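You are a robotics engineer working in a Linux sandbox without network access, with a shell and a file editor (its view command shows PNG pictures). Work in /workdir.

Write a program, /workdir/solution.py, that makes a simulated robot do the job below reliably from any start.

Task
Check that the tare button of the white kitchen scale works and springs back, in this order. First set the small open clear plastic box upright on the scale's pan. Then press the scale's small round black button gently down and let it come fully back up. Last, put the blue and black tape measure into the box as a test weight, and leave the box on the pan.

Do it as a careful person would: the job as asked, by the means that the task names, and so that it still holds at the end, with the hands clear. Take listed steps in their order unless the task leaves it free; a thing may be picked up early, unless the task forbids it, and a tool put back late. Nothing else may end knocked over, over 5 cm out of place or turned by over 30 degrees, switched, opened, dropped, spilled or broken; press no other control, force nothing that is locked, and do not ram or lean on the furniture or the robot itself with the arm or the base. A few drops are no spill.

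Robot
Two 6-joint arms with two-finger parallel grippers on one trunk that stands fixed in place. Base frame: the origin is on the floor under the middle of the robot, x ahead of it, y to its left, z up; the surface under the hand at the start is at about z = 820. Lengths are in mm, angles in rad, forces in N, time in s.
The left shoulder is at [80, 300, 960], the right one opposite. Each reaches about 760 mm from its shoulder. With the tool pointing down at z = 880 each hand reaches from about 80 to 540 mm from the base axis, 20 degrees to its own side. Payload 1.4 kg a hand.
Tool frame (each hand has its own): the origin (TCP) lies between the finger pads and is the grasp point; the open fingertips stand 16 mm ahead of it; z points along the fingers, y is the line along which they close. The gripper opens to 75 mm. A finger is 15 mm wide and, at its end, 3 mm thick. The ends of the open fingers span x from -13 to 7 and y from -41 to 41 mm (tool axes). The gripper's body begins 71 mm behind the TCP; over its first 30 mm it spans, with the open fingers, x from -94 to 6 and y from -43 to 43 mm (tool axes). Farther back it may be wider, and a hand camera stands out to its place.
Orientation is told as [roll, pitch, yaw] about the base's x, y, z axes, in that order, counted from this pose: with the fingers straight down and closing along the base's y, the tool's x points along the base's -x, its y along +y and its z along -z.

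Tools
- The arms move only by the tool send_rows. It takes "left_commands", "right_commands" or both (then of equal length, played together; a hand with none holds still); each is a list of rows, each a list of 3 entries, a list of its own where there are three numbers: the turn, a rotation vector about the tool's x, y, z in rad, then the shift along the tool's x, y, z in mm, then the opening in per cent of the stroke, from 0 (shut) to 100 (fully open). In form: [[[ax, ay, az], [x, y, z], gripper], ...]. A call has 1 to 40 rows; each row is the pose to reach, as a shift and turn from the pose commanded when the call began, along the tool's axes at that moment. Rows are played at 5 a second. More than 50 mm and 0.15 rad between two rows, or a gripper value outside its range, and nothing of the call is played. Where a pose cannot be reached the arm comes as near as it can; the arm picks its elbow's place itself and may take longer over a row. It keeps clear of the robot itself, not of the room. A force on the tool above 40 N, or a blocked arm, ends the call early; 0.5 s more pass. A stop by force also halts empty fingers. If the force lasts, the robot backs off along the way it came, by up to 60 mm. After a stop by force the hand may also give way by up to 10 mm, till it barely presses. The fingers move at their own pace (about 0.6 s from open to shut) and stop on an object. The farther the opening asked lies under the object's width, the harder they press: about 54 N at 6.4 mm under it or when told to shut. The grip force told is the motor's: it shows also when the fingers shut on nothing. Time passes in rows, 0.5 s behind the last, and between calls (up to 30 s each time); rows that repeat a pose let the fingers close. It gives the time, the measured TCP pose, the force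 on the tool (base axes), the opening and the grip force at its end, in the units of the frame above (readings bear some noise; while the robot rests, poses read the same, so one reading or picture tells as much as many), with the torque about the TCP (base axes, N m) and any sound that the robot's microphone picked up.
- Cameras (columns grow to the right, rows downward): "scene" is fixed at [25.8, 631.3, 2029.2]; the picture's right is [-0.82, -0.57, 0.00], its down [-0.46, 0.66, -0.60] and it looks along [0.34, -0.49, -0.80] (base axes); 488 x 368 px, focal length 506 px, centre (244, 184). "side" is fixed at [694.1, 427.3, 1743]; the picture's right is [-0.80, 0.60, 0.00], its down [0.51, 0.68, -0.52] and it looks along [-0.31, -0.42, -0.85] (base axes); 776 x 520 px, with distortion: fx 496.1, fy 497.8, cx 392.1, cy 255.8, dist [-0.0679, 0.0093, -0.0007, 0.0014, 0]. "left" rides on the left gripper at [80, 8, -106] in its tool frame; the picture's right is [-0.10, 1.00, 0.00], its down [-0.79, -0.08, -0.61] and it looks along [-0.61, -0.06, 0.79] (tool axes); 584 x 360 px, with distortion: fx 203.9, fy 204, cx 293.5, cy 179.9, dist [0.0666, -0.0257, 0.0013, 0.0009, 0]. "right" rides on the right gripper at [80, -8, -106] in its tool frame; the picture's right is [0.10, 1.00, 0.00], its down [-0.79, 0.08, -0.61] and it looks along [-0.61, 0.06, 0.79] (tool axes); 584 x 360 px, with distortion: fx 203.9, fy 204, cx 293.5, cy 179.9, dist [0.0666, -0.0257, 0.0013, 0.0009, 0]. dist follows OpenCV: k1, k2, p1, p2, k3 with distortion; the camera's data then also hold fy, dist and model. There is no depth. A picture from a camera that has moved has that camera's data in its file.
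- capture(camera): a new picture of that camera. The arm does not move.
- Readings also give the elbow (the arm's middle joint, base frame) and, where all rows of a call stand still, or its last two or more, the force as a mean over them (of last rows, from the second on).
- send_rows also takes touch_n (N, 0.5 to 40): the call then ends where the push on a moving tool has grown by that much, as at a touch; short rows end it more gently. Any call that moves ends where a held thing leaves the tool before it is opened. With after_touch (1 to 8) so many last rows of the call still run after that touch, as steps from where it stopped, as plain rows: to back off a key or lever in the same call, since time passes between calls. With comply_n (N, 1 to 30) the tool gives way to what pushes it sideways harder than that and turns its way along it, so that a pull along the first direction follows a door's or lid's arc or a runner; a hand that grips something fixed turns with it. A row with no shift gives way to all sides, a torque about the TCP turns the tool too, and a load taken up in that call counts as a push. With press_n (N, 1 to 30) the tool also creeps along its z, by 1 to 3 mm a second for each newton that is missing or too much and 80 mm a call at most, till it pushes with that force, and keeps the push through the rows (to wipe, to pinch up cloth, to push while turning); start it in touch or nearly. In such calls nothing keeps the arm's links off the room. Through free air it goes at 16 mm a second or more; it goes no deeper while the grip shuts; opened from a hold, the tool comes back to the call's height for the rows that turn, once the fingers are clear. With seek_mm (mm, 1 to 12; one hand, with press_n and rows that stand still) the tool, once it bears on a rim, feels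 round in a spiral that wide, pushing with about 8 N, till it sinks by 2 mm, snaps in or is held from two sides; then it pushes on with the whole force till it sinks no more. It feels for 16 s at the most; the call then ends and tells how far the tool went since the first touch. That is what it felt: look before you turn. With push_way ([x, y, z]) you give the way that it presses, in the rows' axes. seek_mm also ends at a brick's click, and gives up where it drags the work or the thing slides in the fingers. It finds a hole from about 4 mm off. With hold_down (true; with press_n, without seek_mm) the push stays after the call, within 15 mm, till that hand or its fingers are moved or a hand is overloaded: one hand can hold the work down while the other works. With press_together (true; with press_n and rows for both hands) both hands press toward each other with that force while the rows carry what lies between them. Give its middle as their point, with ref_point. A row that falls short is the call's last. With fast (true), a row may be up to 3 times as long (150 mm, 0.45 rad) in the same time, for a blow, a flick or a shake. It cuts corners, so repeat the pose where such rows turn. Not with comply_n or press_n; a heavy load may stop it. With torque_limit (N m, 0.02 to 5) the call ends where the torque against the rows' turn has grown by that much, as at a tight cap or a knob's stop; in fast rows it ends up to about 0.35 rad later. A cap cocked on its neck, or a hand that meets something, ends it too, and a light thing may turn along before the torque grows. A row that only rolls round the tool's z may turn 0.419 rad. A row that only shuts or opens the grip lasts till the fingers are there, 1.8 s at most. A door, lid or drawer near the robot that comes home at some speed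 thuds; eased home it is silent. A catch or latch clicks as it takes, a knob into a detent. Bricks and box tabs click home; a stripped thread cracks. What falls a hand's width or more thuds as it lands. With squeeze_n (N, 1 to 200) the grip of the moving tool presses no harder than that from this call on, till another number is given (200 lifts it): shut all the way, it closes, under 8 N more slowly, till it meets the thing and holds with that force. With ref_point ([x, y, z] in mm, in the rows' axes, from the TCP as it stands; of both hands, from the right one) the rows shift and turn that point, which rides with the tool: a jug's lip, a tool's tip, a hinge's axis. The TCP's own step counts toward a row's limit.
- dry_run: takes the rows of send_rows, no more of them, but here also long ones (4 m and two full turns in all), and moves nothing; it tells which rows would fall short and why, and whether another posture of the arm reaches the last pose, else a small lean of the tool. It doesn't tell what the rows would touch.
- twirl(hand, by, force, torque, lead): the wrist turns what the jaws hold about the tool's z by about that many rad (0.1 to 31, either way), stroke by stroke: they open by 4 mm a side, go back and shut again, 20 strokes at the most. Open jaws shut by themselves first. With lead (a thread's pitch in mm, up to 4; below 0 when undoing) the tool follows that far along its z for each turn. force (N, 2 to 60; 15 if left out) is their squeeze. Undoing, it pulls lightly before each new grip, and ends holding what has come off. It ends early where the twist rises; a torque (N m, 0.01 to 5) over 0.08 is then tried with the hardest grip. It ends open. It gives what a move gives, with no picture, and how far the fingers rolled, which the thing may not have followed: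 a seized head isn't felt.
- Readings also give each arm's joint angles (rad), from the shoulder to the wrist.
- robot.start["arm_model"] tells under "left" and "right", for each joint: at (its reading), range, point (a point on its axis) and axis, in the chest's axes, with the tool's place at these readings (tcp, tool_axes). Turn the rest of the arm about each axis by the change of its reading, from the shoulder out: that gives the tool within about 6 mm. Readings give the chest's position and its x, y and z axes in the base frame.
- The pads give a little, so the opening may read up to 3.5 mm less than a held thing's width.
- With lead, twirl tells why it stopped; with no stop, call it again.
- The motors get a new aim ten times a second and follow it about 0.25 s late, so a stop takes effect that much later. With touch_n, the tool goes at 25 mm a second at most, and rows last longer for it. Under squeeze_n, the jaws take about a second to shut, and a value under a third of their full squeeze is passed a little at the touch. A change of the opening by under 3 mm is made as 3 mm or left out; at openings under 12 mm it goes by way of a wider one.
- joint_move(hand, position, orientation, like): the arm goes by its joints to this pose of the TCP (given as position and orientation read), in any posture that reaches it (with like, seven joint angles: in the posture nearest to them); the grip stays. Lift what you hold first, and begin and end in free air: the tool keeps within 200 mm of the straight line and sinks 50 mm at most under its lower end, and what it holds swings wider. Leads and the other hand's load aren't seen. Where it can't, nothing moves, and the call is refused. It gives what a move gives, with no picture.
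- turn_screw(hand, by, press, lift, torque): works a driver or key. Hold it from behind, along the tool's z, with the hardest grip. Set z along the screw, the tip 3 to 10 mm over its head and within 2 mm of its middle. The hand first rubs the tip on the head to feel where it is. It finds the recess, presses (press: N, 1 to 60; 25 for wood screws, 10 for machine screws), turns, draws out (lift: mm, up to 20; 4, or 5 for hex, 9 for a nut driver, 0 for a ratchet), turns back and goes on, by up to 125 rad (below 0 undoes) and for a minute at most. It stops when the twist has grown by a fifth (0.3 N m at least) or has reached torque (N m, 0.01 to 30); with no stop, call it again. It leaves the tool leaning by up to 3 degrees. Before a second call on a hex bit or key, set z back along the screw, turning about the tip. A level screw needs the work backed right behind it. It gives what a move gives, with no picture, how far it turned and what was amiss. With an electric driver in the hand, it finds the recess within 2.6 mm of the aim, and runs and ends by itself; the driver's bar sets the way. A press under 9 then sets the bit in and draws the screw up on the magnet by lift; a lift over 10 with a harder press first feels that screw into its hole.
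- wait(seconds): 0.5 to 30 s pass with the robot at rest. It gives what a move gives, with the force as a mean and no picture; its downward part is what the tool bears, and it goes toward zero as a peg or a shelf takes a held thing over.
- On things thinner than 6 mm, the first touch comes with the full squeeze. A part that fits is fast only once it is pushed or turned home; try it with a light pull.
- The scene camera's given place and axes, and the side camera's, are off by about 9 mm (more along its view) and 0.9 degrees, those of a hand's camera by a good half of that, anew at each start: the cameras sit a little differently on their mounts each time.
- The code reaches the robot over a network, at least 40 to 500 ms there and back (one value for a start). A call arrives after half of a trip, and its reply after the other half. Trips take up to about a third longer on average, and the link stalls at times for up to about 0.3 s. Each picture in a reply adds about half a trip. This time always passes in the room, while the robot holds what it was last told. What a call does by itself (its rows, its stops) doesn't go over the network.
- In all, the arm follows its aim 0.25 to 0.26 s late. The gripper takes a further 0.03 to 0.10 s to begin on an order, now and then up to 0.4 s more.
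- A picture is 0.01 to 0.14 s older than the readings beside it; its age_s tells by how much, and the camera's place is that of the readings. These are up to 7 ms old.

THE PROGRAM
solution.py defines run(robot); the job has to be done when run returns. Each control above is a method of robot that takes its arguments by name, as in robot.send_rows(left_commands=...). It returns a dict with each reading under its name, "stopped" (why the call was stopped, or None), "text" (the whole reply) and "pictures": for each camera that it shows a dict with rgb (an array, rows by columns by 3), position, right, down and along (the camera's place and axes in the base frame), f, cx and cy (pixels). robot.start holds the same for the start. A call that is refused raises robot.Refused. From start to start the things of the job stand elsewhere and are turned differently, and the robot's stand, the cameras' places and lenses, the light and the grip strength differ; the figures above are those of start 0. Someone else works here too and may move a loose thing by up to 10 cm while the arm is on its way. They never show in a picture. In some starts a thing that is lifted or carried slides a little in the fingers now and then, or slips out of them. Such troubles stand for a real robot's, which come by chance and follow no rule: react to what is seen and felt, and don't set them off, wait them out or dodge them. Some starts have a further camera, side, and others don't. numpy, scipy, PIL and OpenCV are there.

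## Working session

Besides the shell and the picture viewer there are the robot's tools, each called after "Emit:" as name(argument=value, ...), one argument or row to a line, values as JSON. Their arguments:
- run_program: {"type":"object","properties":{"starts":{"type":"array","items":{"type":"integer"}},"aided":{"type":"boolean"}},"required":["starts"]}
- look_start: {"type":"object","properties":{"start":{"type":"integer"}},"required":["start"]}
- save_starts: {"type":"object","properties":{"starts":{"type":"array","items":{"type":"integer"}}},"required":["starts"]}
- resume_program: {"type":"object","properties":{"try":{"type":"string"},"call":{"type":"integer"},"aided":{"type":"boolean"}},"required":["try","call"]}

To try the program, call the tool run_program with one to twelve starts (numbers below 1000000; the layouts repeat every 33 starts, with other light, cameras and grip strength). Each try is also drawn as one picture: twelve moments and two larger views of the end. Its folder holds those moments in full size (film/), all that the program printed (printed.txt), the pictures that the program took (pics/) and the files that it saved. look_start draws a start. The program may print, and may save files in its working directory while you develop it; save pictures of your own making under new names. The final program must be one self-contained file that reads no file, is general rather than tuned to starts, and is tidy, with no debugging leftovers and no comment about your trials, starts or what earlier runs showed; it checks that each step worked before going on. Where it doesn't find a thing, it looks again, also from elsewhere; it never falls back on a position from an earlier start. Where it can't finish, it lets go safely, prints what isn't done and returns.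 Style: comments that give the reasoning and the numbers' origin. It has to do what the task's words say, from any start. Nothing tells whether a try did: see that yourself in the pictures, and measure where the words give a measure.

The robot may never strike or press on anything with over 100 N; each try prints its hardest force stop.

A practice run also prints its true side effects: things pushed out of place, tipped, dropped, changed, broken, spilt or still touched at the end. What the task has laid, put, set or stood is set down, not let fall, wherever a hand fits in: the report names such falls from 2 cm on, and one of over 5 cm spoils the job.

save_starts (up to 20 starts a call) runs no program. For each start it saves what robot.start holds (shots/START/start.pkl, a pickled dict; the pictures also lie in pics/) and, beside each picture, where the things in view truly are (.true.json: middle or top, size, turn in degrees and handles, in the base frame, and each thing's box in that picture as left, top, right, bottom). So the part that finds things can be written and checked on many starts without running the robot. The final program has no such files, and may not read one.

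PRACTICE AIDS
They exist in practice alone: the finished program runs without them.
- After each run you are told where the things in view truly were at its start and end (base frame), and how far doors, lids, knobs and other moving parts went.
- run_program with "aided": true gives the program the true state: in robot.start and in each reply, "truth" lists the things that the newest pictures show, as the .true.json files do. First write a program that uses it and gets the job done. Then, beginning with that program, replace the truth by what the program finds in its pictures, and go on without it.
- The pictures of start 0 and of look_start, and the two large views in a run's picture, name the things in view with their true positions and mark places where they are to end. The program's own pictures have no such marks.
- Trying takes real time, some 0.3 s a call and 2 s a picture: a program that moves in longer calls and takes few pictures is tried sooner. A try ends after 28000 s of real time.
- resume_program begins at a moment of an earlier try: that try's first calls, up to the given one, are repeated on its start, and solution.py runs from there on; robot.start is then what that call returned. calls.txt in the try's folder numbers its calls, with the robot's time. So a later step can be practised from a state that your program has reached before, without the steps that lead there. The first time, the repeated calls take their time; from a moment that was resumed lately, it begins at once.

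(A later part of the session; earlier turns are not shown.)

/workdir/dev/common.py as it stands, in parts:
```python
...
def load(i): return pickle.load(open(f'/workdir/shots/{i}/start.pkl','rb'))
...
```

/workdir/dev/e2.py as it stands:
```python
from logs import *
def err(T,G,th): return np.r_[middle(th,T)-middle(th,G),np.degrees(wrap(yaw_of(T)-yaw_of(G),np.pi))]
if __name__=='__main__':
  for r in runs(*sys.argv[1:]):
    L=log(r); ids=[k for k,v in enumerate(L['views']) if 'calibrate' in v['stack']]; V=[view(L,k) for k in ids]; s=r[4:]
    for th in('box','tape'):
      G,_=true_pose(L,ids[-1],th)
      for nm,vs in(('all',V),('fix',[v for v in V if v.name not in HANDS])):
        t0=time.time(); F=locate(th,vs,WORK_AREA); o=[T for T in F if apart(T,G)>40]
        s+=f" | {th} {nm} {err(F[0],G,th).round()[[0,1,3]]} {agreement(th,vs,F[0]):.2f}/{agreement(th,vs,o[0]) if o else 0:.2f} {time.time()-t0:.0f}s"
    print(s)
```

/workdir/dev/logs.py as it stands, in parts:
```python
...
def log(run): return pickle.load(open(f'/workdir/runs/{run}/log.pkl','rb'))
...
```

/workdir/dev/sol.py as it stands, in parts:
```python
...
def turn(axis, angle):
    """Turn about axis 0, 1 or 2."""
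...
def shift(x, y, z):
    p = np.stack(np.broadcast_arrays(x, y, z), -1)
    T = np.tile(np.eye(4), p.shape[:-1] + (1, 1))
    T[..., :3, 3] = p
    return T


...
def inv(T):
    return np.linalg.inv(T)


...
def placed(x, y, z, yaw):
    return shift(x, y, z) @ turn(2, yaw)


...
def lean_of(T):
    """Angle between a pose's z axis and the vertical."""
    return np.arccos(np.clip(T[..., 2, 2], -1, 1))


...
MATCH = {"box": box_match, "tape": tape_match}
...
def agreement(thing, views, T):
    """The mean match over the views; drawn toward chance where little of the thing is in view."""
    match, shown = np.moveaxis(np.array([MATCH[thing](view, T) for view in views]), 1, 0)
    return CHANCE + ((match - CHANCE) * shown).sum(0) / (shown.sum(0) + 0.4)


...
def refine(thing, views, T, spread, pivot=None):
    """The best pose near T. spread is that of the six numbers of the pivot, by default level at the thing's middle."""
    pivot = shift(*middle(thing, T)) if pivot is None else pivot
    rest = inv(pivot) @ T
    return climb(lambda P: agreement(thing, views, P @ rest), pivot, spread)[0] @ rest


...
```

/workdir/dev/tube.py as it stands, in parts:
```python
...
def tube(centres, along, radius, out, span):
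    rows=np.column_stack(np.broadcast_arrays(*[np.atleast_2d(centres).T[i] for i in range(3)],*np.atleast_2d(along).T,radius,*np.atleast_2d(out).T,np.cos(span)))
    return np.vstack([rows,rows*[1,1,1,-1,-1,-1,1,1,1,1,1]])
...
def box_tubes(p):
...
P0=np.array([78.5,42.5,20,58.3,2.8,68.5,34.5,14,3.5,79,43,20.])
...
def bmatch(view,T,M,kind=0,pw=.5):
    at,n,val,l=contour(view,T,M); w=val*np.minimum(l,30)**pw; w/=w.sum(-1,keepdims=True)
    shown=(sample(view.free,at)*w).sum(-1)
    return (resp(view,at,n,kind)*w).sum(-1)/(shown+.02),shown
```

```bash
cd /workdir/dev; cat > e4.py <<'E'
from tube import *
from e2 import err
import sol
def evaluate(th,C,kinds=None):
    R=collections.defaultdict(list); rng=np.random.default_rng(1)
    for c in C:
        if c['th']!=th or (kinds and c['kind'] not in kinds): continue
        G,vs,k=c['G'],c['vs'],c['kind']
        for rep in range(2):
            a=rng.uniform(0,6.3)
            if 'guess' in c:
                P=vs[0].tool; g=shift(0,0,rng.uniform(0,14))@P@turn(1,rng.normal()*.06)@inv(P)@c['guess']
                T=refine(th,vs,g,[7,1,7,.02,.08,.02],P); e=err(T,G,th); e[3]=np.degrees(lean_of(T))-c['tilt']
                o=refine(th,vs,shift(0,0,-45)@P@shift(0,20,0)@inv(P)@g,[7,1,7,.02,.08,.02],P)
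            else:
                sp=[4,4,0,0,0,.06]
                T=refine(th,vs,G@placed(*rng.normal(size=2)*3,0,rng.normal()*.05),sp); e=err(T,G,th)
                o=refine(th,vs,G@placed(*rng.uniform(35,70)*np.array([np.cos(a),np.sin(a)]),0,0),sp)
            R[k].append((*e,agreement(th,vs,T),agreement(th,vs,o),c['run']))
    for g,rows in R.items():
        A=np.array([x[:-1] for x in rows],float); bad=sorted({x[-1][9:] for x in rows if np.abs(x[:3]).max()>7})
        print(f" {g:8s} med",np.median(abs(A[:,:4]),0).round(1),'max',abs(A[:,:4]).max(0).round(1),f'score {A[:,4].min():.2f}/{np.median(A[:,4]):.2f} false {np.median(A[:,5]):.2f}/{A[:,5].max():.2f}',bad)
if __name__=='__main__':
    C=pickle.load(open('close.pkl','rb')); M=box_tubes(P0)
    for kind,pw in eval(sys.argv[1]):
        print(kind,pw); sol.MATCH['box']=lambda v,T:bmatch(v,T,M,kind,pw); evaluate('box',C)
E
(python e4.py '[(0,.5),(1,.5),(3,.5)]' > o1 &  python e4.py '[(0,1),(0,0),(6,.5)]' > o2; wait; cat o1 o2)
```

```text
0 0.5
 find     med [1.9 1.9 0.  0.1] max [4.  5.7 0.  1.2] score 0.60/0.73 false 0.24/0.69 []
 findP    med [1.2 1.3 0.  0.7] max [3.6 3.6 0.  2.2] score 0.47/0.59 false 0.27/0.52 []
 hover    med [2.  1.9 0.  0.5] max [4.4 7.7 0.  2.1] score 0.43/0.57 false 0.28/0.57 ['4']
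 48       med [2.6 2.  0.  0.6] max [7.  7.1 0.  2.4] score 0.33/0.50 false 0.26/0.42 ['4']
 grasp    med [2.9 2.8 0.  1.6] max [9.7 7.  0.  6.5] score 0.31/0.46 false 0.24/0.44 ['11', '12', '3']
 lift     med [3.1 2.1 3.1 1.7] max [ 4.7  7.2 13.8  8. ] score 0.29/0.46 false 0.34/0.47 ['5', '6', '9']
 carried  med [1.6 1.1 4.1 1.2] max [10.8 10.9 21.6 10. ] score 0.40/0.47 false 0.37/0.48 ['14', '5', '8', '9']
 down     med [1.7 1.6 4.8 1.9] max [10.   8.3 20.  10.7] score 0.37/0.50 false 0.37/0.45 ['11', '14', '5', '8', '9']
 under    med [6.4 2.6 0.  0.7] max [11.6  8.3  0.   2.4] score 0.37/0.42 false 0.25/0.46 ['10', '14', '3', '4', '6', '8', '9']
1 0.5
 find     med [2.  2.  0.  0.3] max [4.5 5.5 0.  1.3] score 0.57/0.72 false 0.22/0.52 []
 findP    med [1.1 0.9 0.  0.6] max [3.8 5.2 0.  1.6] score 0.46/0.58 false 0.27/0.50 []
 hover    med [1.9 1.5 0.  0.5] max [4.5 7.8 0.  2.4] score 0.43/0.56 false 0.27/0.43 ['4']
 48       med [2.3 2.4 0.  0.7] max [9.  8.  0.  2.7] score 0.33/0.49 false 0.27/0.41 ['12', '4']
 grasp    med [2.8 3.1 0.  1.2] max [ 9.4 13.4  0.   4.1] score 0.29/0.44 false 0.24/0.43 ['11', '12', '7', '8', '9']
 lift     med [3.1 1.9 2.7 1.1] max [10.1  9.7 13.5  7.1] score 0.30/0.46 false 0.33/0.48 ['5', '6', '7', '9']
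 carried  med [1.5 1.5 3.  1.1] max [17.4 13.  21.9 10.2] score 0.34/0.47 false 0.36/0.48 ['11', '5', '8', '9']
 down     med [2.  1.8 5.1 2.3] max [ 9.4 11.1 22.  11.8] score 0.33/0.48 false 0.36/0.45 ['11', '12', '14', '5', '8', '9']
 under    med [5.2 2.5 0.  0.8] max [10.   8.   0.   4.9] score 0.35/0.42 false 0.23/0.36 ['14', '7', '8', '9']
3 0.5
 find     med [1.8 2.  0.  0.2] max [4.3 5.3 0.  0.9] score 0.63/0.76 false 0.23/0.53 []
 findP    med [1.2 0.8 0.  0.4] max [3.9 5.3 0.  1.7] score 0.47/0.55 false 0.22/0.45 []
 hover    med [2.3 1.6 0.  0.5] max [4.6 7.9 0.  2.8] score 0.42/0.57 false 0.26/0.44 ['4']
 48       med [3.  2.1 0.  0.9] max [6.4 8.6 0.  2.9] score 0.34/0.51 false 0.27/0.44 ['12', '4']
 grasp    med [2.7 2.7 0.  1. ] max [ 9.8 12.   0.   4.7] score 0.29/0.45 false 0.24/0.45 ['11', '12', '3', '9']
 lift     med [2.5 1.9 2.8 1.6] max [10.2 14.1 12.8  7. ] score 0.33/0.46 false 0.33/0.50 ['12', '4', '5', '6', '7', '9']
 carried  med [1.1 1.7 4.  1.1] max [ 6.7  7.6 17.3  8.4] score 0.37/0.47 false 0.36/0.42 ['14', '5', '8', '9']
 down     med [2.1 1.1 5.9 2.9] max [10.9 12.  19.3 11.4] score 0.39/0.49 false 0.37/0.44 ['11', '12', '14', '4', '5', '7', '8', '9']
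 under    med [4.1 2.4 0.  1. ] max [10.   8.1  0.   2.9] score 0.37/0.40 false 0.23/0.34 ['10', '14', '4', '9']
0 1
 find     med [1.9 1.9 0.  0.1] max [4.2 5.7 0.  1.2] score 0.60/0.73 false 0.24/0.69 []
 findP    med [1.2 1.3 0.  0.6] max [3.6 3.3 0.  2.4] score 0.47/0.59 false 0.27/0.52 []
 hover    med [2.  1.9 0.  0.5] max [4.5 7.6 0.  2.1] score 0.42/0.57 false 0.26/0.57 ['4']
 48       med [2.7 2.2 0.  1. ] max [6.3 7.7 0.  2.4] score 0.33/0.51 false 0.25/0.44 ['4']
 grasp    med [2.7 3.  0.  1.4] max [8.  7.  0.  4.2] score 0.31/0.48 false 0.26/0.44 ['12', '3']
 lift     med [3.  1.8 3.5 1. ] max [ 6.  16.3 17.6 11.6] score 0.31/0.46 false 0.34/0.46 ['12', '5', '8', '9']
 carried  med [1.8 1.8 2.2 0.9] max [13.  12.3 22.   9.6] score 0.36/0.49 false 0.38/0.50 ['14', '5', '8', '9']
 down     med [1.7 1.5 5.3 2.6] max [ 9.9  8.9 20.5 11.6] score 0.38/0.51 false 0.36/0.47 ['11', '12', '14', '5', '8', '9']
 under    med [6.2 2.8 0.  0.8] max [11.7  8.3  0.   2.5] score 0.34/0.40 false 0.25/0.46 ['10', '11', '14', '3', '8', '9']
0 0
 find     med [2.  1.9 0.  0.2] max [4.  5.8 0.  1.3] score 0.60/0.72 false 0.24/0.76 []
 findP    med [1.3 1.3 0.  0.6] max [3.2 5.4 0.  1.7] score 0.47/0.58 false 0.27/0.53 []
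 hover    med [1.9 1.4 0.  0.5] max [4.4 7.7 0.  2. ] score 0.43/0.57 false 0.26/0.47 ['4']
 48       med [1.9 2.2 0.  0.9] max [ 6.9 10.1  0.   2.3] score 0.33/0.52 false 0.27/0.44 ['12']
 grasp    med [1.8 3.1 0.  1.7] max [7.8 9.5 0.  3.9] score 0.29/0.45 false 0.24/0.45 ['3', '7', '8']
 lift     med [2.2 1.9 4.3 2.3] max [ 5.4 16.  19.5 10.4] score 0.35/0.45 false 0.34/0.47 ['5', '6', '8', '9']
 carried  med [1.8 1.3 3.6 1.7] max [ 9.1 10.5 20.1  9.6] score 0.40/0.45 false 0.36/0.46 ['14', '5', '8', '9']
 down     med [1.8 1.6 4.9 2.1] max [ 4.6 10.6 19.5 11.5] score 0.36/0.48 false 0.40/0.44 ['11', '12', '5', '7', '8', '9']
 under    med [6.4 2.5 0.  0.8] max [10.2 10.2  0.   2.7] score 0.40/0.44 false 0.25/0.46 ['10', '12', '14', '3', '4', '8', '9']
6 0.5
 find     med [1.9 1.9 0.  0.2] max [4.1 5.7 0.  1.3] score 0.60/0.71 false 0.24/0.55 []
 findP    med [1.8 1.2 0.  0.6] max [3.8 5.8 0.  2.9] score 0.43/0.55 false 0.26/0.52 []
 hover    med [2.1 1.5 0.  0.5] max [4.9 7.7 0.  2.5] score 0.43/0.57 false 0.28/0.53 ['4']
 48       med [1.6 2.3 0.  1. ] max [7.  7.4 0.  2.5] score 0.32/0.48 false 0.26/0.43 ['12', '4']
 grasp    med [2.7 3.5 0.  1.2] max [ 9.7 14.   0.   4.4] score 0.30/0.44 false 0.24/0.43 ['11', '12', '3', '8', '9']
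 lift     med [2.9 2.  3.1 1.5] max [ 7.2  8.7 13.8  7.2] score 0.29/0.44 false 0.34/0.44 ['5', '6', '7', '8', '9']
 carried  med [1.3 2.1 3.7 1.3] max [10.7 10.7 21.5 10.1] score 0.35/0.44 false 0.36/0.42 ['14', '5', '8', '9']
 down     med [1.6 1.5 5.2 2.1] max [ 9.8 16.  20.2 10.5] score 0.35/0.48 false 0.35/0.44 ['11', '12', '5', '8', '9']
 under    med [6.3 2.7 0.  0.9] max [13.   8.1  0.   6.7] score 0.35/0.41 false 0.23/0.36 ['10', '14', '3', '4', '6', '8', '9']
```

```bash
cd /workdir/dev; cat >> tube.py <<'E'
import sol
CFG=dict(rounds=12,tries=250,elite=25,lam=0.01)
def climb2(score,T,spread):
    rng=np.random.default_rng(0); spread=np.array(spread,float)
    mean,root=np.zeros(6),np.eye(6)*1.2; best=(-np.inf,None)
    for r in range(CFG['rounds']):
        x=mean+rng.normal(size=(CFG['tries'],6))@root.T; x[0]=mean
        if r: x[1]=bx
        moves=shift(*(x*spread)[:,:3].T); moves[:,:3,:3]=Rotation.from_rotvec((x*spread)[:,3:]).as_matrix()
        val=score(T@moves)-CFG['lam']*(x**2*(spread>0)).sum(1); o=np.argsort(-val)[:CFG['elite']]; bx=x[o[0]]
        w=np.log(CFG['elite']+.5)-np.log(np.arange(CFG['elite'])+1); w/=w.sum()
        d=x[o]-mean; mean=w@x[o]
        root=np.linalg.cholesky(0.8*(d.T*w)@d+0.1*root@root.T)
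    return T@moves[o[0]],val[o[0]]
sol.climb=climb2
E
sed -i 's/sp=\[4,4,0,0,0,.06\]/sp=[4,4,2.5,.012,.012,.05] if len(vs)==1 else [4,4,0,0,0,.06]/; s/\[7,1,7,.02,.08,.02\]/[7,2,7,.025,.08,.025]/g' e4.py
time (python e4.py '[(0,.5),(3,.5)]' > o1 &  python e4.py '[(1,.5),(1,1)]' > o2; wait; cat o1 o2)
```

```text
0 0.5
 find     med [1.3 1.7 0.  0.3] max [2.7 5.  0.  1.3] score 0.60/0.73 false 0.19/0.33 []
 findP    med [1.1 1.  0.  0.4] max [2.3 5.1 0.  3. ] score 0.47/0.58 false 0.15/0.44 []
 hover    med [1.8 1.3 0.7 1.1] max [4.6 7.  2.1 3.5] score 0.38/0.57 false 0.23/0.42 []
 48       med [1.  1.7 1.3 1.4] max [3.3 5.3 3.1 3.4] score 0.35/0.53 false 0.23/0.42 []
 grasp    med [1.8 2.  1.1 1.4] max [7.  6.2 3.4 3.7] score 0.34/0.49 false 0.24/0.46 []
 lift     med [1.7 2.6 1.6 0.7] max [4.3 6.3 6.1 6.5] score 0.31/0.46 false 0.31/0.42 []
 carried  med [0.6 1.8 2.6 0.7] max [ 3.6  3.8 17.1  9. ] score 0.31/0.47 false 0.30/0.41 ['5', '8']
 down     med [1.4 1.8 4.5 1.7] max [ 4.2  4.5 17.8 10.1] score 0.40/0.50 false 0.36/0.43 ['11', '14', '5', '8', '9']
 under    med [2.3 1.6 2.5 1.1] max [6.5 3.8 3.9 3.6] score 0.38/0.43 false 0.20/0.38 []
3 0.5
 find     med [1.4 1.9 0.  0.3] max [3.8 5.1 0.  0.8] score 0.63/0.76 false 0.18/0.39 []
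 findP    med [1.3 1.1 0.  0.5] max [3.2 5.  0.  2.9] score 0.47/0.55 false 0.13/0.35 []
 hover    med [1.7 1.6 0.9 0.8] max [4.6 7.5 1.7 3.5] score 0.43/0.59 false 0.20/0.44 ['4']
 48       med [1.  2.1 1.4 0.7] max [3.5 5.3 4.2 2.8] score 0.36/0.53 false 0.21/0.44 []
 grasp    med [1.6 1.9 0.8 1.3] max [4.3 5.8 3.7 3.7] score 0.37/0.49 false 0.26/0.46 []
 lift     med [1.2 2.5 2.  0.7] max [4.2 6.5 6.4 6.9] score 0.34/0.49 false 0.31/0.47 []
 carried  med [0.7 1.9 2.3 0.5] max [ 3.4  5.  16.4  8.4] score 0.39/0.50 false 0.29/0.42 ['8']
 down     med [1.4 2.3 6.  2.5] max [ 8.   4.6 17.2  9.7] score 0.42/0.51 false 0.35/0.45 ['11', '14', '4', '5', '7', '8', '9']
 under    med [2.  1.7 2.8 0.6] max [6.7 4.8 4.  1.8] score 0.39/0.46 false 0.21/0.40 []
1 0.5
 find     med [1.5 1.9 0.  0.3] max [3.3 5.1 0.  1.1] score 0.57/0.72 false 0.17/0.34 []
 findP    med [1.2 1.  0.  0.6] max [3.2 5.  0.  3.3] score 0.46/0.58 false 0.12/0.36 []
 hover    med [1.1 1.4 0.9 0.8] max [4.5 7.5 2.  3.5] score 0.44/0.56 false 0.22/0.42 ['4']
 48       med [1.1 2.1 1.4 0.6] max [3.8 5.6 3.5 3.1] score 0.36/0.52 false 0.22/0.42 []
 grasp    med [1.6 1.8 1.2 1.3] max [7.2 5.9 3.9 3.7] score 0.35/0.49 false 0.26/0.48 ['12']
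 lift     med [1.5 2.4 2.9 0.6] max [4.2 6.3 6.5 6.7] score 0.31/0.47 false 0.31/0.46 []
 carried  med [1.5 1.6 2.3 0.5] max [ 5.5  4.  18.1 10.2] score 0.37/0.48 false 0.28/0.41 ['14', '5', '8']
 down     med [1.4 1.4 6.1 2.7] max [ 7.3  7.6 17.6  9.9] score 0.41/0.50 false 0.35/0.44 ['11', '12', '14', '5', '7', '8', '9']
 under    med [2.4 1.9 2.3 0.9] max [6.4 5.9 3.6 3.5] score 0.37/0.44 false 0.22/0.39 []
1 1
 find     med [1.5 1.9 0.  0.3] max [3.3 5.1 0.  1.1] score 0.57/0.72 false 0.19/0.33 []
 findP    med [1.3 1.  0.  0.6] max [3.2 5.  0.  3.4] score 0.46/0.58 false 0.13/0.36 []
 hover    med [1.1 1.6 0.8 0.9] max [4.6 7.4 1.8 3. ] score 0.37/0.57 false 0.23/0.40 ['4']
 48       med [1.1 2.2 1.4 0.8] max [3.5 5.5 3.5 3.2] score 0.36/0.52 false 0.24/0.42 []
 grasp    med [1.7 1.9 1.5 1.1] max [6.6 5.8 4.  4.3] score 0.38/0.50 false 0.26/0.47 []
 lift     med [1.7 2.8 1.4 0.7] max [4.1 8.4 8.2 5.2] score 0.37/0.49 false 0.31/0.38 ['5']
 carried  med [1.5 1.4 2.2 0.6] max [ 5.5  4.5 16.5  8.3] score 0.38/0.49 false 0.29/0.48 ['14', '5', '8']
 down     med [1.5 1.7 6.1 2.5] max [ 4.5  4.7 17.4  9.7] score 0.36/0.53 false 0.33/0.43 ['11', '14', '5', '7', '8', '9']
 under    med [2.5 1.8 2.3 1. ] max [6.6 7.5 3.3 5.4] score 0.34/0.42 false 0.22/0.36 ['14']
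real	1m59.130s
user	3m53.462s
sys	0m2.338s
```

```bash
cd /workdir; grep -h "move" runs/005_start0/notes.txt runs/006_start13/notes.txt | cut -c1-170; cd dev
```

```text
refine 22 move box true-guess [-0.3  2.2  2.3] 0.2 tilt 1 2.0 foot 845.0 width 6.1 42.9 F [-0.6, 0.8, -3.4]
refine 23 move box true-guess [  7.7  -2.3 -13.4] 0.5 tilt 5 1.0 foot 851.0 width 6.8 29.6 F [-7.4, -3.4, -2.2]
refine 24 move box true-guess [  7.1  -1.2 -12.2] 0.5 tilt 4 2.0 foot 837.0 width 6.8 29.7 F [-1.0, -0.1, 3.7]
refine 25 move box true-guess [12.   3.9 -0.5] 1.0 tilt 0 0.0 foot 838.0 width 25.9 0.1 F [-6.6, -3.6, -2.4]
refine 44 move tape true-guess [-0.4  0.3  1.9] 0.1 tilt 6 7.0 foot 834.0 width 32.0 26.3 F [-1.8, -1.5, -4.5]
refine 45 move tape true-guess [0.9 4.  1.2] -0.2 tilt 2 2.0 foot 925.0 width 32.0 26.2 F [-7.8, 1.6, -5.7]
refine 46 move tape true-guess [0.9 2.1 2.2] 0.0 tilt 0 1.0 foot 842.0 width 32.0 26.7 F [3.0, -0.1, -0.4]
refine 47 move tape true-guess [ 4. -1.  2.] 0.0 tilt 1 0.0 foot 842.0 width 40.7 0.0 F [-3.3, 0.1, -1.8]
refine 24 move box true-guess [ 1.5 -1.8  4. ] 0.2 tilt 2 2.0 foot 840.0 width 5.9 26.6 F [-4.1, 0.5, -1.9]
refine 25 move box true-guess [ 1.  -3.1  3.5] -0.3 tilt 0 0.0 foot 868.0 width 5.9 27.1 F [-2.5, -1.5, -0.4]
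refine 26 move box true-guess [ 1.  -1.9  4.2] -0.6 tilt 1 0.0 foot 840.0 width 5.9 26.6 F [0.4, 0.1, 0.7]
refine 27 move box true-guess [ 1.  -2.  -0.5] -1.0 tilt 0 0.0 foot 838.0 width 25.7 0.1 F [-1.4, -1.5, -1.9]
refine 54 move tape true-guess [ 2.2 -0.2  1.7] 0.8 tilt 6 7.0 foot 828.0 width 32.0 27.2 F [0.4, 0.0, -5.0]
refine 55 move tape true-guess [  2.9   1.3 -13.2] -0.5 tilt 2 2.0 foot 912.0 width 32.0 27.0 F [-5.6, 5.2, -4.7]
refine 56 move tape true-guess [  0.8   1.  -11.6] -0.2 tilt 0 4.0 foot 842.0 width 32.0 27.2 F [6.1, -4.0, 0.6]
refine 57 move tape true-guess [13.9 -9.1  0. ] 0.0 tilt 1 0.0 foot 842.0 width 41.0 0.0 F [-1.0, 1.0, -2.4]
```

Emit:
run_program(
  starts=[15,17,18,19,20,21,22,23,24,25,26,27],
  aided=true,
)

```text
start 15: the program ran to its end; ended at 163 s after 60 calls; force stops 0; side effects: spare tub tipped; spare tub is still touched; picture: runs/007_start15/film.png
truly, at the start (base frame, mm): small lidded box middle [546.0, -202.0, 850.0], turned 30.0 degrees; kitchen scale pan top [518.0, 82.0, 838.0], turned -90.0 degrees; kitchen scale tare button middle [414.0, 27.0, 839.0], slid to -0.0 (shut 0.0, open 2.0); tape measure middle [404.0, 279.0, 853.0], turned -89.0 degrees; marker pen middle [470.0, 512.0, 829.0], turned 90.0 degrees; kitchen scale middle [500.0, 82.0, 829.0], turned -90.0 degrees; top packing chest drawer middle [535.0, -50.0, 644.0], slid to 0.0 (shut 0.0, open 368.0); glass storage jar middle [730.0, -118.0, 886.0], turned 90.0 degrees; lid middle [730.0, -118.0, 954.0], turned 90.0 degrees; desk lamp cord middle [779.0, -427.0, 848.0]; thread cone middle [745.0, 265.0, 879.0], turned 90.0 degrees; desk lamp plug middle [838.0, -380.0, 980.0], turned -90.0 degrees; wide funnel middle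 [690.0, 42.0, 857.0], turned 90.0 degrees
truly, at the end (base frame, mm): small lidded box middle [523.0, 27.0, 879.0], turned -10.0 degrees; kitchen scale pan top [518.0, 92.0, 838.0], turned -89.0 degrees; kitchen scale tare button middle [415.0, 36.0, 839.0], slid to -0.0 (shut 0.0, open 2.0); tape measure middle [404.0, 279.0, 853.0], turned -89.0 degrees; kitchen scale middle [500.0, 92.0, 829.0], turned -89.0 degrees; wide funnel middle [690.0, 42.0, 857.0], turned 90.0 degrees; lid middle [730.0, -118.0, 954.0], turned 90.0 degrees; glass storage jar middle [730.0, -118.0, 886.0], turned 90.0 degrees; thread cone middle [770.0, 180.0, 879.0], turned 90.0 degrees; marker pen middle [470.0, 512.0, 829.0], turned 90.0 degrees; top packing chest drawer middle [535.0, -50.0, 644.0], slid to 0.0 (shut 0.0, open 368.0); thread cone middle [745.0, 265.0, 879.0], turned 90.0 degrees; thread cone middle [770.0, 370.0, 879.0], turned 90.0 degrees
truly, parts that move: kitchen scale tare button slides from 0 (shut) to 2 (open) mm: -0 at the start, -0 to -0 on the way, -0 at the end; top packing chest drawer slides from 0 (shut) to 368 (open) mm: 0 at the start, 0 to 0 on the way, 0 at the end
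Traceback (most recent call last):
  File "solution.py", line 1031, in run
    try: _run(_Proxy(robot))
         ~~~~^^^^^^^^^^^^^^^
  File "solution.py", line 983, in run
    job.move("box")
    ~~~~~~~~^^^^^^^
  File "solution.py", line 927, in move
    rig.follow(hand, inverse(hand, carry_way(thing, self.things, plan)), STEADY)
    ~~~~~~~~~~^^^^^^^^^^^^^^^^^^^^^^^^^^^^^^^^^^^^^^^^^^^^^^^^^^^^^^^^^^^^^^^^^^
  File "solution.py", line 790, in follow
    self.send(hand, six(inv(read_pose(self.now, hand)) @ part))
    ~~~~~~~~~^^^^^^^^^^^^^^^^^^^^^^^^^^^^^^^^^^^^^^^^^^^^^^^^^^
  File "solution.py", line 771, in send
    raise Setback(f"the {hand} arm stopped: {self.now['stopped']}")
<run_path>.Setback: the right arm stopped: stopped in row 19 (right hand): the held thing left the tool; the commanded pose is now the measured one

start 17: the program ran to its end; ended at 292 s after 143 calls; force stops 0; side effects: none; picture: runs/007_start17/film.png
truly, at the start (base frame, mm): small lidded box middle [659.0, -429.0, 850.0], turned -38.0 degrees; kitchen scale pan top [618.0, -149.0, 838.0], turned -90.0 degrees; kitchen scale tare button middle [514.0, -204.0, 839.0], slid to -0.0 (shut 0.0, open 2.0); tape measure middle [641.0, 38.0, 853.0], turned 61.0 degrees; marker pen middle [570.0, 281.0, 829.0], turned 90.0 degrees
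truly, at the end (base frame, mm): small lidded box middle [684.0, -364.0, 850.0], turned -38.0 degrees; kitchen scale pan top [618.0, -149.0, 838.0], turned -90.0 degrees; kitchen scale tare button middle [514.0, -204.0, 839.0], slid to -0.0 (shut 0.0, open 2.0); tape measure middle [676.0, -355.0, 857.0], turned -32.0 degrees
truly, parts that move: kitchen scale tare button slides from 0 (shut) to 2 (open) mm: -0 at the start, -0 to 2 on the way, -0 at the end; top packing chest drawer slides from 0 (shut) to 368 (open) mm: 0 at the start, 0 to 0 on the way, 0 at the end; desk lamp switch slides from 0 (shut) to 2 (open) mm: -0 at the start, -0 to -0 on the way, -0 at the end

start 18: the program ran to its end; ended at 307 s after 142 calls; force stops 0; side effects: none; picture: runs/007_start18/film.png
truly, at the start (base frame, mm): small lidded box middle [546.0, -209.0, 850.0], turned 23.0 degrees; kitchen scale pan top [518.0, 40.0, 838.0], turned -90.0 degrees; kitchen scale tare button middle [414.0, -15.0, 839.0], slid to -0.0 (shut 0.0, open 2.0); tape measure middle [470.0, 278.0, 853.0], turned 103.0 degrees; marker pen middle [470.0, 470.0, 829.0], turned 90.0 degrees; kitchen scale middle [500.0, 40.0, 829.0], turned -90.0 degrees; top packing chest drawer middle [535.0, -100.0, 644.0], slid to 0.0 (shut 0.0, open 368.0); thread cone middle [745.0, 215.0, 879.0], turned 90.0 degrees; thread cone middle [745.0, 405.0, 879.0], turned 90.0 degrees; glass storage jar middle [730.0, -160.0, 886.0], turned 90.0 degrees; lid middle [730.0, -160.0, 954.0], turned 90.0 degrees; thread cone middle [770.0, 320.0, 879.0], turned 90.0 degrees; thread cone middle [770.0, 130.0, 879.0], turned 90.0 degrees; wide funnel middle [690.0, 0.0, 857.0], turned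 90.0 degrees; desk lamp cord middle [779.0, -477.0, 848.0]
truly, at the end (base frame, mm): small lidded box middle [520.0, 42.0, 868.0], turned -20.0 degrees; kitchen scale pan top [518.0, 40.0, 838.0], turned -90.0 degrees; kitchen scale tare button middle [414.0, -15.0, 839.0], slid to -0.0 (shut 0.0, open 2.0); tape measure middle [523.0, 43.0, 875.0], turned 159.0 degrees; marker pen middle [470.0, 470.0, 829.0], turned 90.0 degrees
truly, parts that move: kitchen scale tare button slides from 0 (shut) to 2 (open) mm: -0 at the start, -0 to 2 on the way, -0 at the end; top packing chest drawer slides from 0 (shut) to 368 (open) mm: 0 at the start, 0 to 0 on the way, 0 at the end

start 19: the program ran to its end; ended at 274 s after 141 calls; force stops 0; side effects: none; picture: runs/007_start19/film.png
truly, at the start (base frame, mm): small lidded box middle [600.0, -365.0, 850.0], turned 143.0 degrees; kitchen scale pan top [568.0, -90.0, 838.0], turned -90.0 degrees; kitchen scale tare button middle [464.0, -145.0, 839.0], slid to -0.0 (shut 0.0, open 2.0); tape measure middle [564.0, 170.0, 853.0], turned -8.0 degrees; marker pen middle [520.0, 340.0, 829.0], turned 90.0 degrees; thread cone middle [795.0, 265.0, 879.0], turned 90.0 degrees; kitchen scale middle [550.0, -90.0, 829.0], turned -90.0 degrees; thread cone middle [795.0, 455.0, 879.0], turned 90.0 degrees; thread cone middle [820.0, 370.0, 879.0], turned 90.0 degrees; thread cone middle [820.0, 180.0, 879.0], turned 90.0 degrees
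truly, at the end (base frame, mm): small lidded box middle [570.0, -91.0, 868.0], turned 150.0 degrees; kitchen scale pan top [568.0, -90.0, 838.0], turned -90.0 degrees; kitchen scale tare button middle [464.0, -145.0, 839.0], slid to -0.0 (shut 0.0, open 2.0); tape measure middle [571.0, -93.0, 875.0], turned -31.0 degrees; marker pen middle [520.0, 340.0, 829.0], turned 90.0 degrees
truly, parts that move: kitchen scale tare button slides from 0 (shut) to 2 (open) mm: -0 at the start, -0 to 2 on the way, -0 at the end; top packing chest drawer slides from 0 (shut) to 368 (open) mm: 0 at the start, 0 to 0 on the way, 0 at the end; desk lamp switch slides from 0 (shut) to 2 (open) mm: -0 at the start, -0 to -0 on the way, -0 at the end

start 20: the program ran to its end; ended at 330 s after 139 calls; force stops 0; side effects: none; picture: runs/007_start20/film.png
truly, at the start (base frame, mm): small lidded box middle [535.0, -270.0, 850.0], turned 108.0 degrees; kitchen scale pan top [536.0, -30.0, 838.0], turned -90.0 degrees; kitchen scale tare button middle [432.0, -85.0, 839.0], slid to -0.0 (shut 0.0, open 2.0); tape measure middle [485.0, 99.0, 853.0], turned 180.0 degrees; marker pen middle [488.0, 400.0, 829.0], turned 90.0 degrees; kitchen scale middle [518.0, -30.0, 829.0], turned -90.0 degrees; thread cone middle [795.0, 215.0, 879.0], turned 90.0 degrees; thread cone middle [795.0, 405.0, 879.0], turned 90.0 degrees; thread cone middle [820.0, 320.0, 879.0], turned 90.0 degrees
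truly, at the end (base frame, mm): small lidded box middle [543.0, -31.0, 868.0], turned 170.0 degrees; kitchen scale pan top [536.0, -30.0, 838.0], turned -90.0 degrees; kitchen scale tare button middle [432.0, -85.0, 839.0], slid to -0.0 (shut 0.0, open 2.0); tape measure middle [545.0, -28.0, 875.0], turned 170.0 degrees; marker pen middle [488.0, 400.0, 829.0], turned 90.0 degrees
truly, parts that move: kitchen scale tare button slides from 0 (shut) to 2 (open) mm: -0 at the start, -0 to 2 on the way, -0 at the end; top packing chest drawer slides from 0 (shut) to 368 (open) mm: 0 at the start, 0 to 0 on the way, 0 at the end

start 21: the program ran to its end; ended at 283 s after 139 calls; force stops 0; side effects: none; picture: runs/007_start21/film.png
truly, at the start (base frame, mm): small lidded box middle [551.0, -328.0, 850.0], turned 172.0 degrees; kitchen scale pan top [568.0, -134.0, 838.0], turned -90.0 degrees; kitchen scale tare button middle [464.0, -189.0, 839.0], slid to -0.0 (shut 0.0, open 2.0); tape measure middle [537.0, 4.0, 853.0], turned 60.0 degrees; marker pen middle [520.0, 296.0, 829.0], turned 90.0 degrees; thread cone middle [795.0, 215.0, 879.0], turned 90.0 degrees; thread cone middle [795.0, 405.0, 879.0], turned 90.0 degrees; thread cone middle [820.0, 320.0, 879.0], turned 90.0 degrees
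truly, at the end (base frame, mm): small lidded box middle [569.0, -134.0, 868.0], turned -140.0 degrees; kitchen scale pan top [568.0, -134.0, 838.0], turned -90.0 degrees; kitchen scale tare button middle [464.0, -189.0, 839.0], slid to -0.0 (shut 0.0, open 2.0); tape measure middle [571.0, -130.0, 875.0], turned 43.0 degrees; marker pen middle [520.0, 296.0, 829.0], turned 90.0 degrees
truly, parts that move: kitchen scale tare button slides from 0 (shut) to 2 (open) mm: -0 at the start, -0 to 2 on the way, -0 at the end; top packing chest drawer slides from 0 (shut) to 368 (open) mm: 0 at the start, 0 to 0 on the way, 0 at the end

start 22: the program ran to its end; ended at 282 s after 141 calls; force stops 0; side effects: none; picture: runs/007_start22/film.png
truly, at the start (base frame, mm): small lidded box middle [538.0, -342.0, 850.0], turned 120.0 degrees; kitchen scale pan top [568.0, -13.0, 838.0], turned -90.0 degrees; kitchen scale tare button middle [464.0, -68.0, 839.0], slid to -0.0 (shut 0.0, open 2.0); tape measure middle [475.0, 223.0, 853.0], turned 164.0 degrees; marker pen middle [520.0, 417.0, 829.0], turned 90.0 degrees; kitchen scale middle [550.0, -13.0, 829.0], turned -90.0 degrees; thread cone middle [795.0, 265.0, 879.0], turned 90.0 degrees; thread cone middle [795.0, 455.0, 879.0], turned 90.0 degrees; thread cone middle [820.0, 370.0, 879.0], turned 90.0 degrees; thread cone middle [820.0, 180.0, 879.0], turned 90.0 degrees
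truly, at the end (base frame, mm): small lidded box middle [572.0, -14.0, 868.0], turned 160.0 degrees; kitchen scale pan top [568.0, -13.0, 838.0], turned -90.0 degrees; kitchen scale tare button middle [464.0, -68.0, 839.0], slid to -0.0 (shut 0.0, open 2.0); tape measure middle [575.0, -16.0, 875.0], turned 160.0 degrees; marker pen middle [520.0, 417.0, 829.0], turned 90.0 degrees
truly, parts that move: kitchen scale tare button slides from 0 (shut) to 2 (open) mm: -0 at the start, -0 to 2 on the way, -0 at the end; top packing chest drawer slides from 0 (shut) to 368 (open) mm: 0 at the start, 0 to 0 on the way, 0 at the end; desk lamp switch slides from 0 (shut) to 2 (open) mm: -0 at the start, -0 to -0 on the way, -0 at the end

start 23: the program ran to its end; ended at 295 s after 151 calls; force stops 0; side effects: none; picture: runs/007_start23/film.png
truly, at the start (base frame, mm): small lidded box middle [532.0, -323.0, 850.0], turned -128.0 degrees; kitchen scale pan top [565.0, -30.0, 838.0], turned -90.0 degrees; kitchen scale tare button middle [461.0, -85.0, 839.0], slid to -0.0 (shut 0.0, open 2.0); tape measure middle [656.0, 251.0, 853.0], turned 122.0 degrees; marker pen middle [517.0, 400.0, 829.0], turned 90.0 degrees; thread cone middle [745.0, 215.0, 879.0], turned 90.0 degrees; thread cone middle [745.0, 405.0, 879.0], turned 90.0 degrees; kitchen scale middle [547.0, -30.0, 829.0], turned -90.0 degrees; thread cone middle [770.0, 320.0, 879.0], turned 90.0 degrees; thread cone middle [770.0, 130.0, 879.0], turned 90.0 degrees; desk lamp middle [651.0, -710.0, 1048.0], turned -70.0 degrees
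truly, at the end (base frame, mm): small lidded box middle [567.0, -30.0, 868.0], turned 170.0 degrees; kitchen scale pan top [565.0, -30.0, 838.0], turned -90.0 degrees; kitchen scale tare button middle [461.0, -85.0, 839.0], slid to -0.0 (shut 0.0, open 2.0); tape measure middle [568.0, -32.0, 875.0], turned 170.0 degrees; marker pen middle [517.0, 400.0, 829.0], turned 90.0 degrees
truly, parts that move: kitchen scale tare button slides from 0 (shut) to 2 (open) mm: -0 at the start, -0 to 2 on the way, -0 at the end; top packing chest drawer slides from 0 (shut) to 368 (open) mm: 0 at the start, 0 to 0 on the way, 0 at the end

start 24: the program ran to its end; ended at 254 s after 114 calls; force stops 0; side effects: none; picture: runs/007_start24/film.png
truly, at the start (base frame, mm): small lidded box middle [424.0, -174.0, 850.0], turned 105.0 degrees; kitchen scale pan top [555.0, 20.0, 838.0], turned -90.0 degrees; kitchen scale tare button middle [451.0, -35.0, 839.0], slid to -0.0 (shut 0.0, open 2.0); tape measure middle [630.0, 205.0, 853.0], turned 42.0 degrees; marker pen middle [507.0, 450.0, 829.0], turned 90.0 degrees; kitchen scale middle [537.0, 20.0, 829.0], turned -90.0 degrees; thread cone middle [745.0, 265.0, 879.0], turned 90.0 degrees; top packing chest drawer middle [535.0, -50.0, 644.0], slid to 0.0 (shut 0.0, open 368.0); thread cone middle [770.0, 370.0, 879.0], turned 90.0 degrees; thread cone middle [745.0, 455.0, 879.0], turned 90.0 degrees; glass storage jar middle [767.0, -180.0, 886.0], turned 90.0 degrees; thread cone middle [770.0, 180.0, 879.0], turned 90.0 degrees; lid middle [767.0, -180.0, 954.0], turned 90.0 degrees; desk lamp cord middle [779.0, -427.0, 848.0]; wide funnel middle [727.0, -20.0, 857.0], turned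 90.0 degrees; desk lamp plug middle [838.0, -380.0, 980.0], turned -90.0 degrees
truly, at the end (base frame, mm): small lidded box middle [529.0, 17.0, 868.0], turned -177.0 degrees; kitchen scale pan top [555.0, 20.0, 838.0], turned -90.0 degrees; kitchen scale tare button middle [451.0, -35.0, 839.0], slid to -0.0 (shut 0.0, open 2.0); tape measure middle [599.0, 205.0, 853.0], turned 34.0 degrees; thread cone middle [745.0, 265.0, 879.0], turned 90.0 degrees; kitchen scale middle [537.0, 20.0, 829.0], turned -90.0 degrees; thread cone middle [770.0, 180.0, 879.0], turned 90.0 degrees; thread cone middle [770.0, 370.0, 879.0], turned 90.0 degrees; marker pen middle [507.0, 450.0, 829.0], turned 90.0 degrees; wide funnel middle [727.0, -20.0, 857.0], turned 90.0 degrees; thread cone middle [745.0, 455.0, 879.0], turned 90.0 degrees; top packing chest drawer middle [535.0, -50.0, 644.0], slid to 0.0 (shut 0.0, open 368.0); lid middle [767.0, -180.0, 954.0], turned 90.0 degrees; glass storage jar middle [767.0, -180.0, 886.0], turned 90.0 degrees
truly, parts that move: kitchen scale tare button slides from 0 (shut) to 2 (open) mm: -0 at the start, -0 to 2 on the way, -0 at the end; top packing chest drawer slides from 0 (shut) to 368 (open) mm: 0 at the start, 0 to 0 on the way, 0 at the end
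Traceback (most recent call last):
  File "solution.py", line 1031, in run
    try: _run(_Proxy(robot))
         ~~~~^^^^^^^^^^^^^^^
  File "solution.py", line 986, in run
    job.move("tape")
    ~~~~~~~~^^^^^^^^
  File "solution.py", line 927, in move
    rig.follow(hand, inverse(hand, carry_way(thing, self.things, plan)), STEADY)
    ~~~~~~~~~~^^^^^^^^^^^^^^^^^^^^^^^^^^^^^^^^^^^^^^^^^^^^^^^^^^^^^^^^^^^^^^^^^^
  File "solution.py", line 790, in follow
    self.send(hand, six(inv(read_pose(self.now, hand)) @ part))
    ~~~~~~~~~^^^^^^^^^^^^^^^^^^^^^^^^^^^^^^^^^^^^^^^^^^^^^^^^^^
  File "solution.py", line 771, in send
    raise Setback(f"the {hand} arm stopped: {self.now['stopped']}")
<run_path>.Setback: the left arm stopped: stopped in row 8 (left hand): the held thing left the tool; the commanded pose is now the measured one

start 25: the program ran to its end; ended at 302 s after 138 calls; force stops 0; side effects: none; picture: runs/007_start25/film.png
truly, at the start (base frame, mm): small lidded box middle [544.0, -374.0, 850.0], turned 87.0 degrees; kitchen scale pan top [568.0, -25.0, 838.0], turned -90.0 degrees; kitchen scale tare button middle [464.0, -80.0, 839.0], slid to -0.0 (shut 0.0, open 2.0); tape measure middle [482.0, 137.0, 853.0], turned 105.0 degrees; marker pen middle [520.0, 405.0, 829.0], turned 90.0 degrees; kitchen scale middle [550.0, -25.0, 829.0], turned -90.0 degrees; thread cone middle [795.0, 265.0, 879.0], turned 90.0 degrees; thread cone middle [795.0, 455.0, 879.0], turned 90.0 degrees; thread cone middle [820.0, 370.0, 879.0], turned 90.0 degrees; thread cone middle [820.0, 180.0, 879.0], turned 90.0 degrees
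truly, at the end (base frame, mm): small lidded box middle [571.0, -26.0, 868.0], turned 140.0 degrees; kitchen scale pan top [568.0, -25.0, 838.0], turned -90.0 degrees; kitchen scale tare button middle [464.0, -80.0, 839.0], slid to -0.0 (shut 0.0, open 2.0); tape measure middle [577.0, -30.0, 875.0], turned 139.0 degrees; marker pen middle [520.0, 405.0, 829.0], turned 90.0 degrees
truly, parts that move: kitchen scale tare button slides from 0 (shut) to 2 (open) mm: -0 at the start, -0 to 2 on the way, -0 at the end; top packing chest drawer slides from 0 (shut) to 368 (open) mm: 0 at the start, 0 to 0 on the way, 0 at the end

start 26: the program ran to its end; ended at 159 s after 61 calls; force stops 0; side effects: spare tub tipped; spare tub is still touched; picture: runs/007_start26/film.png
truly, at the start (base frame, mm): small lidded box middle [563.0, -213.0, 850.0], turned 55.0 degrees; kitchen scale pan top [618.0, -6.0, 838.0], turned -90.0 degrees; kitchen scale tare button middle [514.0, -61.0, 839.0], slid to -0.0 (shut 0.0, open 2.0); tape measure middle [501.0, 151.0, 853.0], turned 175.0 degrees; marker pen middle [570.0, 424.0, 829.0], turned 90.0 degrees; kitchen scale middle [600.0, -6.0, 829.0], turned -90.0 degrees; glass storage jar middle [830.0, -206.0, 886.0], turned 90.0 degrees; thread cone middle [845.0, 315.0, 879.0], turned 90.0 degrees; lid middle [830.0, -206.0, 954.0], turned 90.0 degrees
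truly, at the end (base frame, mm): small lidded box middle [638.0, -53.0, 880.0], turned -9.0 degrees; kitchen scale pan top [618.0, 2.0, 838.0], turned -88.0 degrees; kitchen scale tare button middle [516.0, -57.0, 839.0], slid to -0.0 (shut 0.0, open 2.0); tape measure middle [501.0, 151.0, 853.0], turned 175.0 degrees; kitchen scale middle [600.0, 1.0, 829.0], turned -88.0 degrees; wide funnel middle [790.0, -46.0, 857.0], turned 90.0 degrees; lid middle [830.0, -206.0, 954.0], turned 90.0 degrees; glass storage jar middle [830.0, -206.0, 886.0], turned 90.0 degrees; top packing chest drawer middle [635.0, 0.0, 644.0], slid to 0.0 (shut 0.0, open 368.0); thread cone middle [870.0, 230.0, 879.0], turned 90.0 degrees; marker pen middle [570.0, 424.0, 829.0], turned 90.0 degrees; thread cone middle [845.0, 315.0, 879.0], turned 90.0 degrees; desk lamp plug middle [938.0, -330.0, 980.0], turned -90.0 degrees; desk lamp cord middle [879.0, -377.0, 848.0]
truly, parts that move: kitchen scale tare button slides from 0 (shut) to 2 (open) mm: -0 at the start, -0 to -0 on the way, -0 at the end; top packing chest drawer slides from 0 (shut) to 368 (open) mm: 0 at the start, 0 to 0 on the way, 0 at the end
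in run
    job.move("box")
    ~~~~~~~~^^^^^^^
  File "solution.py", line 931, in move
    rig.straight(hand, shift(0, 0, -2) @ put, SLOW / 2)
    ~~~~~~~~~~~~^^^^^^^^^^^^^^^^^^^^^^^^^^^^^^^^^^^^^^^
  File "solution.py", line 794, in straight
    self.follow(hand, inverse(hand, between(here, goal, np.linspace(0, 1, int(apart(here, goal) / 15) + 2)[1:])), pace)
    ~~~~~~~~~~~^^^^^^^^^^^^^^^^^^^^^^^^^^^^^^^^^^^^^^^^^^^^^^^^^^^^^^^^^^^^^^^^^^^^^^^^^^^^^^^^^^^^^^^^^^^^^^^^^^^^^^^^
  File "solution.py", line 790, in follow
    self.send(hand, six(inv(read_pose(self.now, hand)) @ part))
    ~~~~~~~~~^^^^^^^^^^^^^^^^^^^^^^^^^^^^^^^^^^^^^^^^^^^^^^^^^^
  File "solution.py", line 771, in send
    raise Setback(f"the {hand} arm stopped: {self.now['stopped']}")
<run_path>.Setback: the right arm stopped: stopped in row 23 (right hand): the arm was blocked; the commanded pose is now the measured one

start 27: the program ran to its end; ended at 315 s after 146 calls; force stops 0; side effects: none; picture: runs/007_start27/film.png
truly, at the start (base frame, mm): small lidded box middle [671.0, -211.0, 850.0], turned -143.0 degrees; kitchen scale pan top [605.0, 20.0, 838.0], turned -90.0 degrees; kitchen scale tare button middle [501.0, -35.0, 839.0], slid to -0.0 (shut 0.0, open 2.0); tape measure middle [536.0, 152.0, 853.0], turned -152.0 degrees; marker pen middle [557.0, 450.0, 829.0], turned 90.0 degrees; kitchen scale middle [587.0, 20.0, 829.0], turned -90.0 degrees; top packing chest drawer middle [585.0, -50.0, 644.0], slid to 0.0 (shut 0.0, open 368.0); thread cone middle [795.0, 265.0, 879.0], turned 90.0 degrees; thread cone middle [795.0, 455.0, 879.0], turned 90.0 degrees; thread cone middle [820.0, 370.0, 879.0], turned 90.0 degrees; glass storage jar middle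 [817.0, -180.0, 886.0], turned 90.0 degrees; thread cone middle [820.0, 180.0, 879.0], turned 90.0 degrees; lid middle [817.0, -180.0, 954.0], turned 90.0 degrees
truly, at the end (base frame, mm): small lidded box middle [605.0, 23.0, 868.0], turned -139.0 degrees; kitchen scale pan top [605.0, 20.0, 838.0], turned -90.0 degrees; kitchen scale tare button middle [501.0, -35.0, 839.0], slid to -0.0 (shut 0.0, open 2.0); tape measure middle [606.0, 26.0, 875.0], turned -139.0 degrees; marker pen middle [557.0, 450.0, 829.0], turned 90.0 degrees
truly, parts that move: kitchen scale tare button slides from 0 (shut) to 2 (open) mm: -0 at the start, -0 to 2 on the way, -0 at the end; top packing chest drawer slides from 0 (shut) to 368 (open) mm: 0 at the start, 0 to 0 on the way, 0 at the end
```

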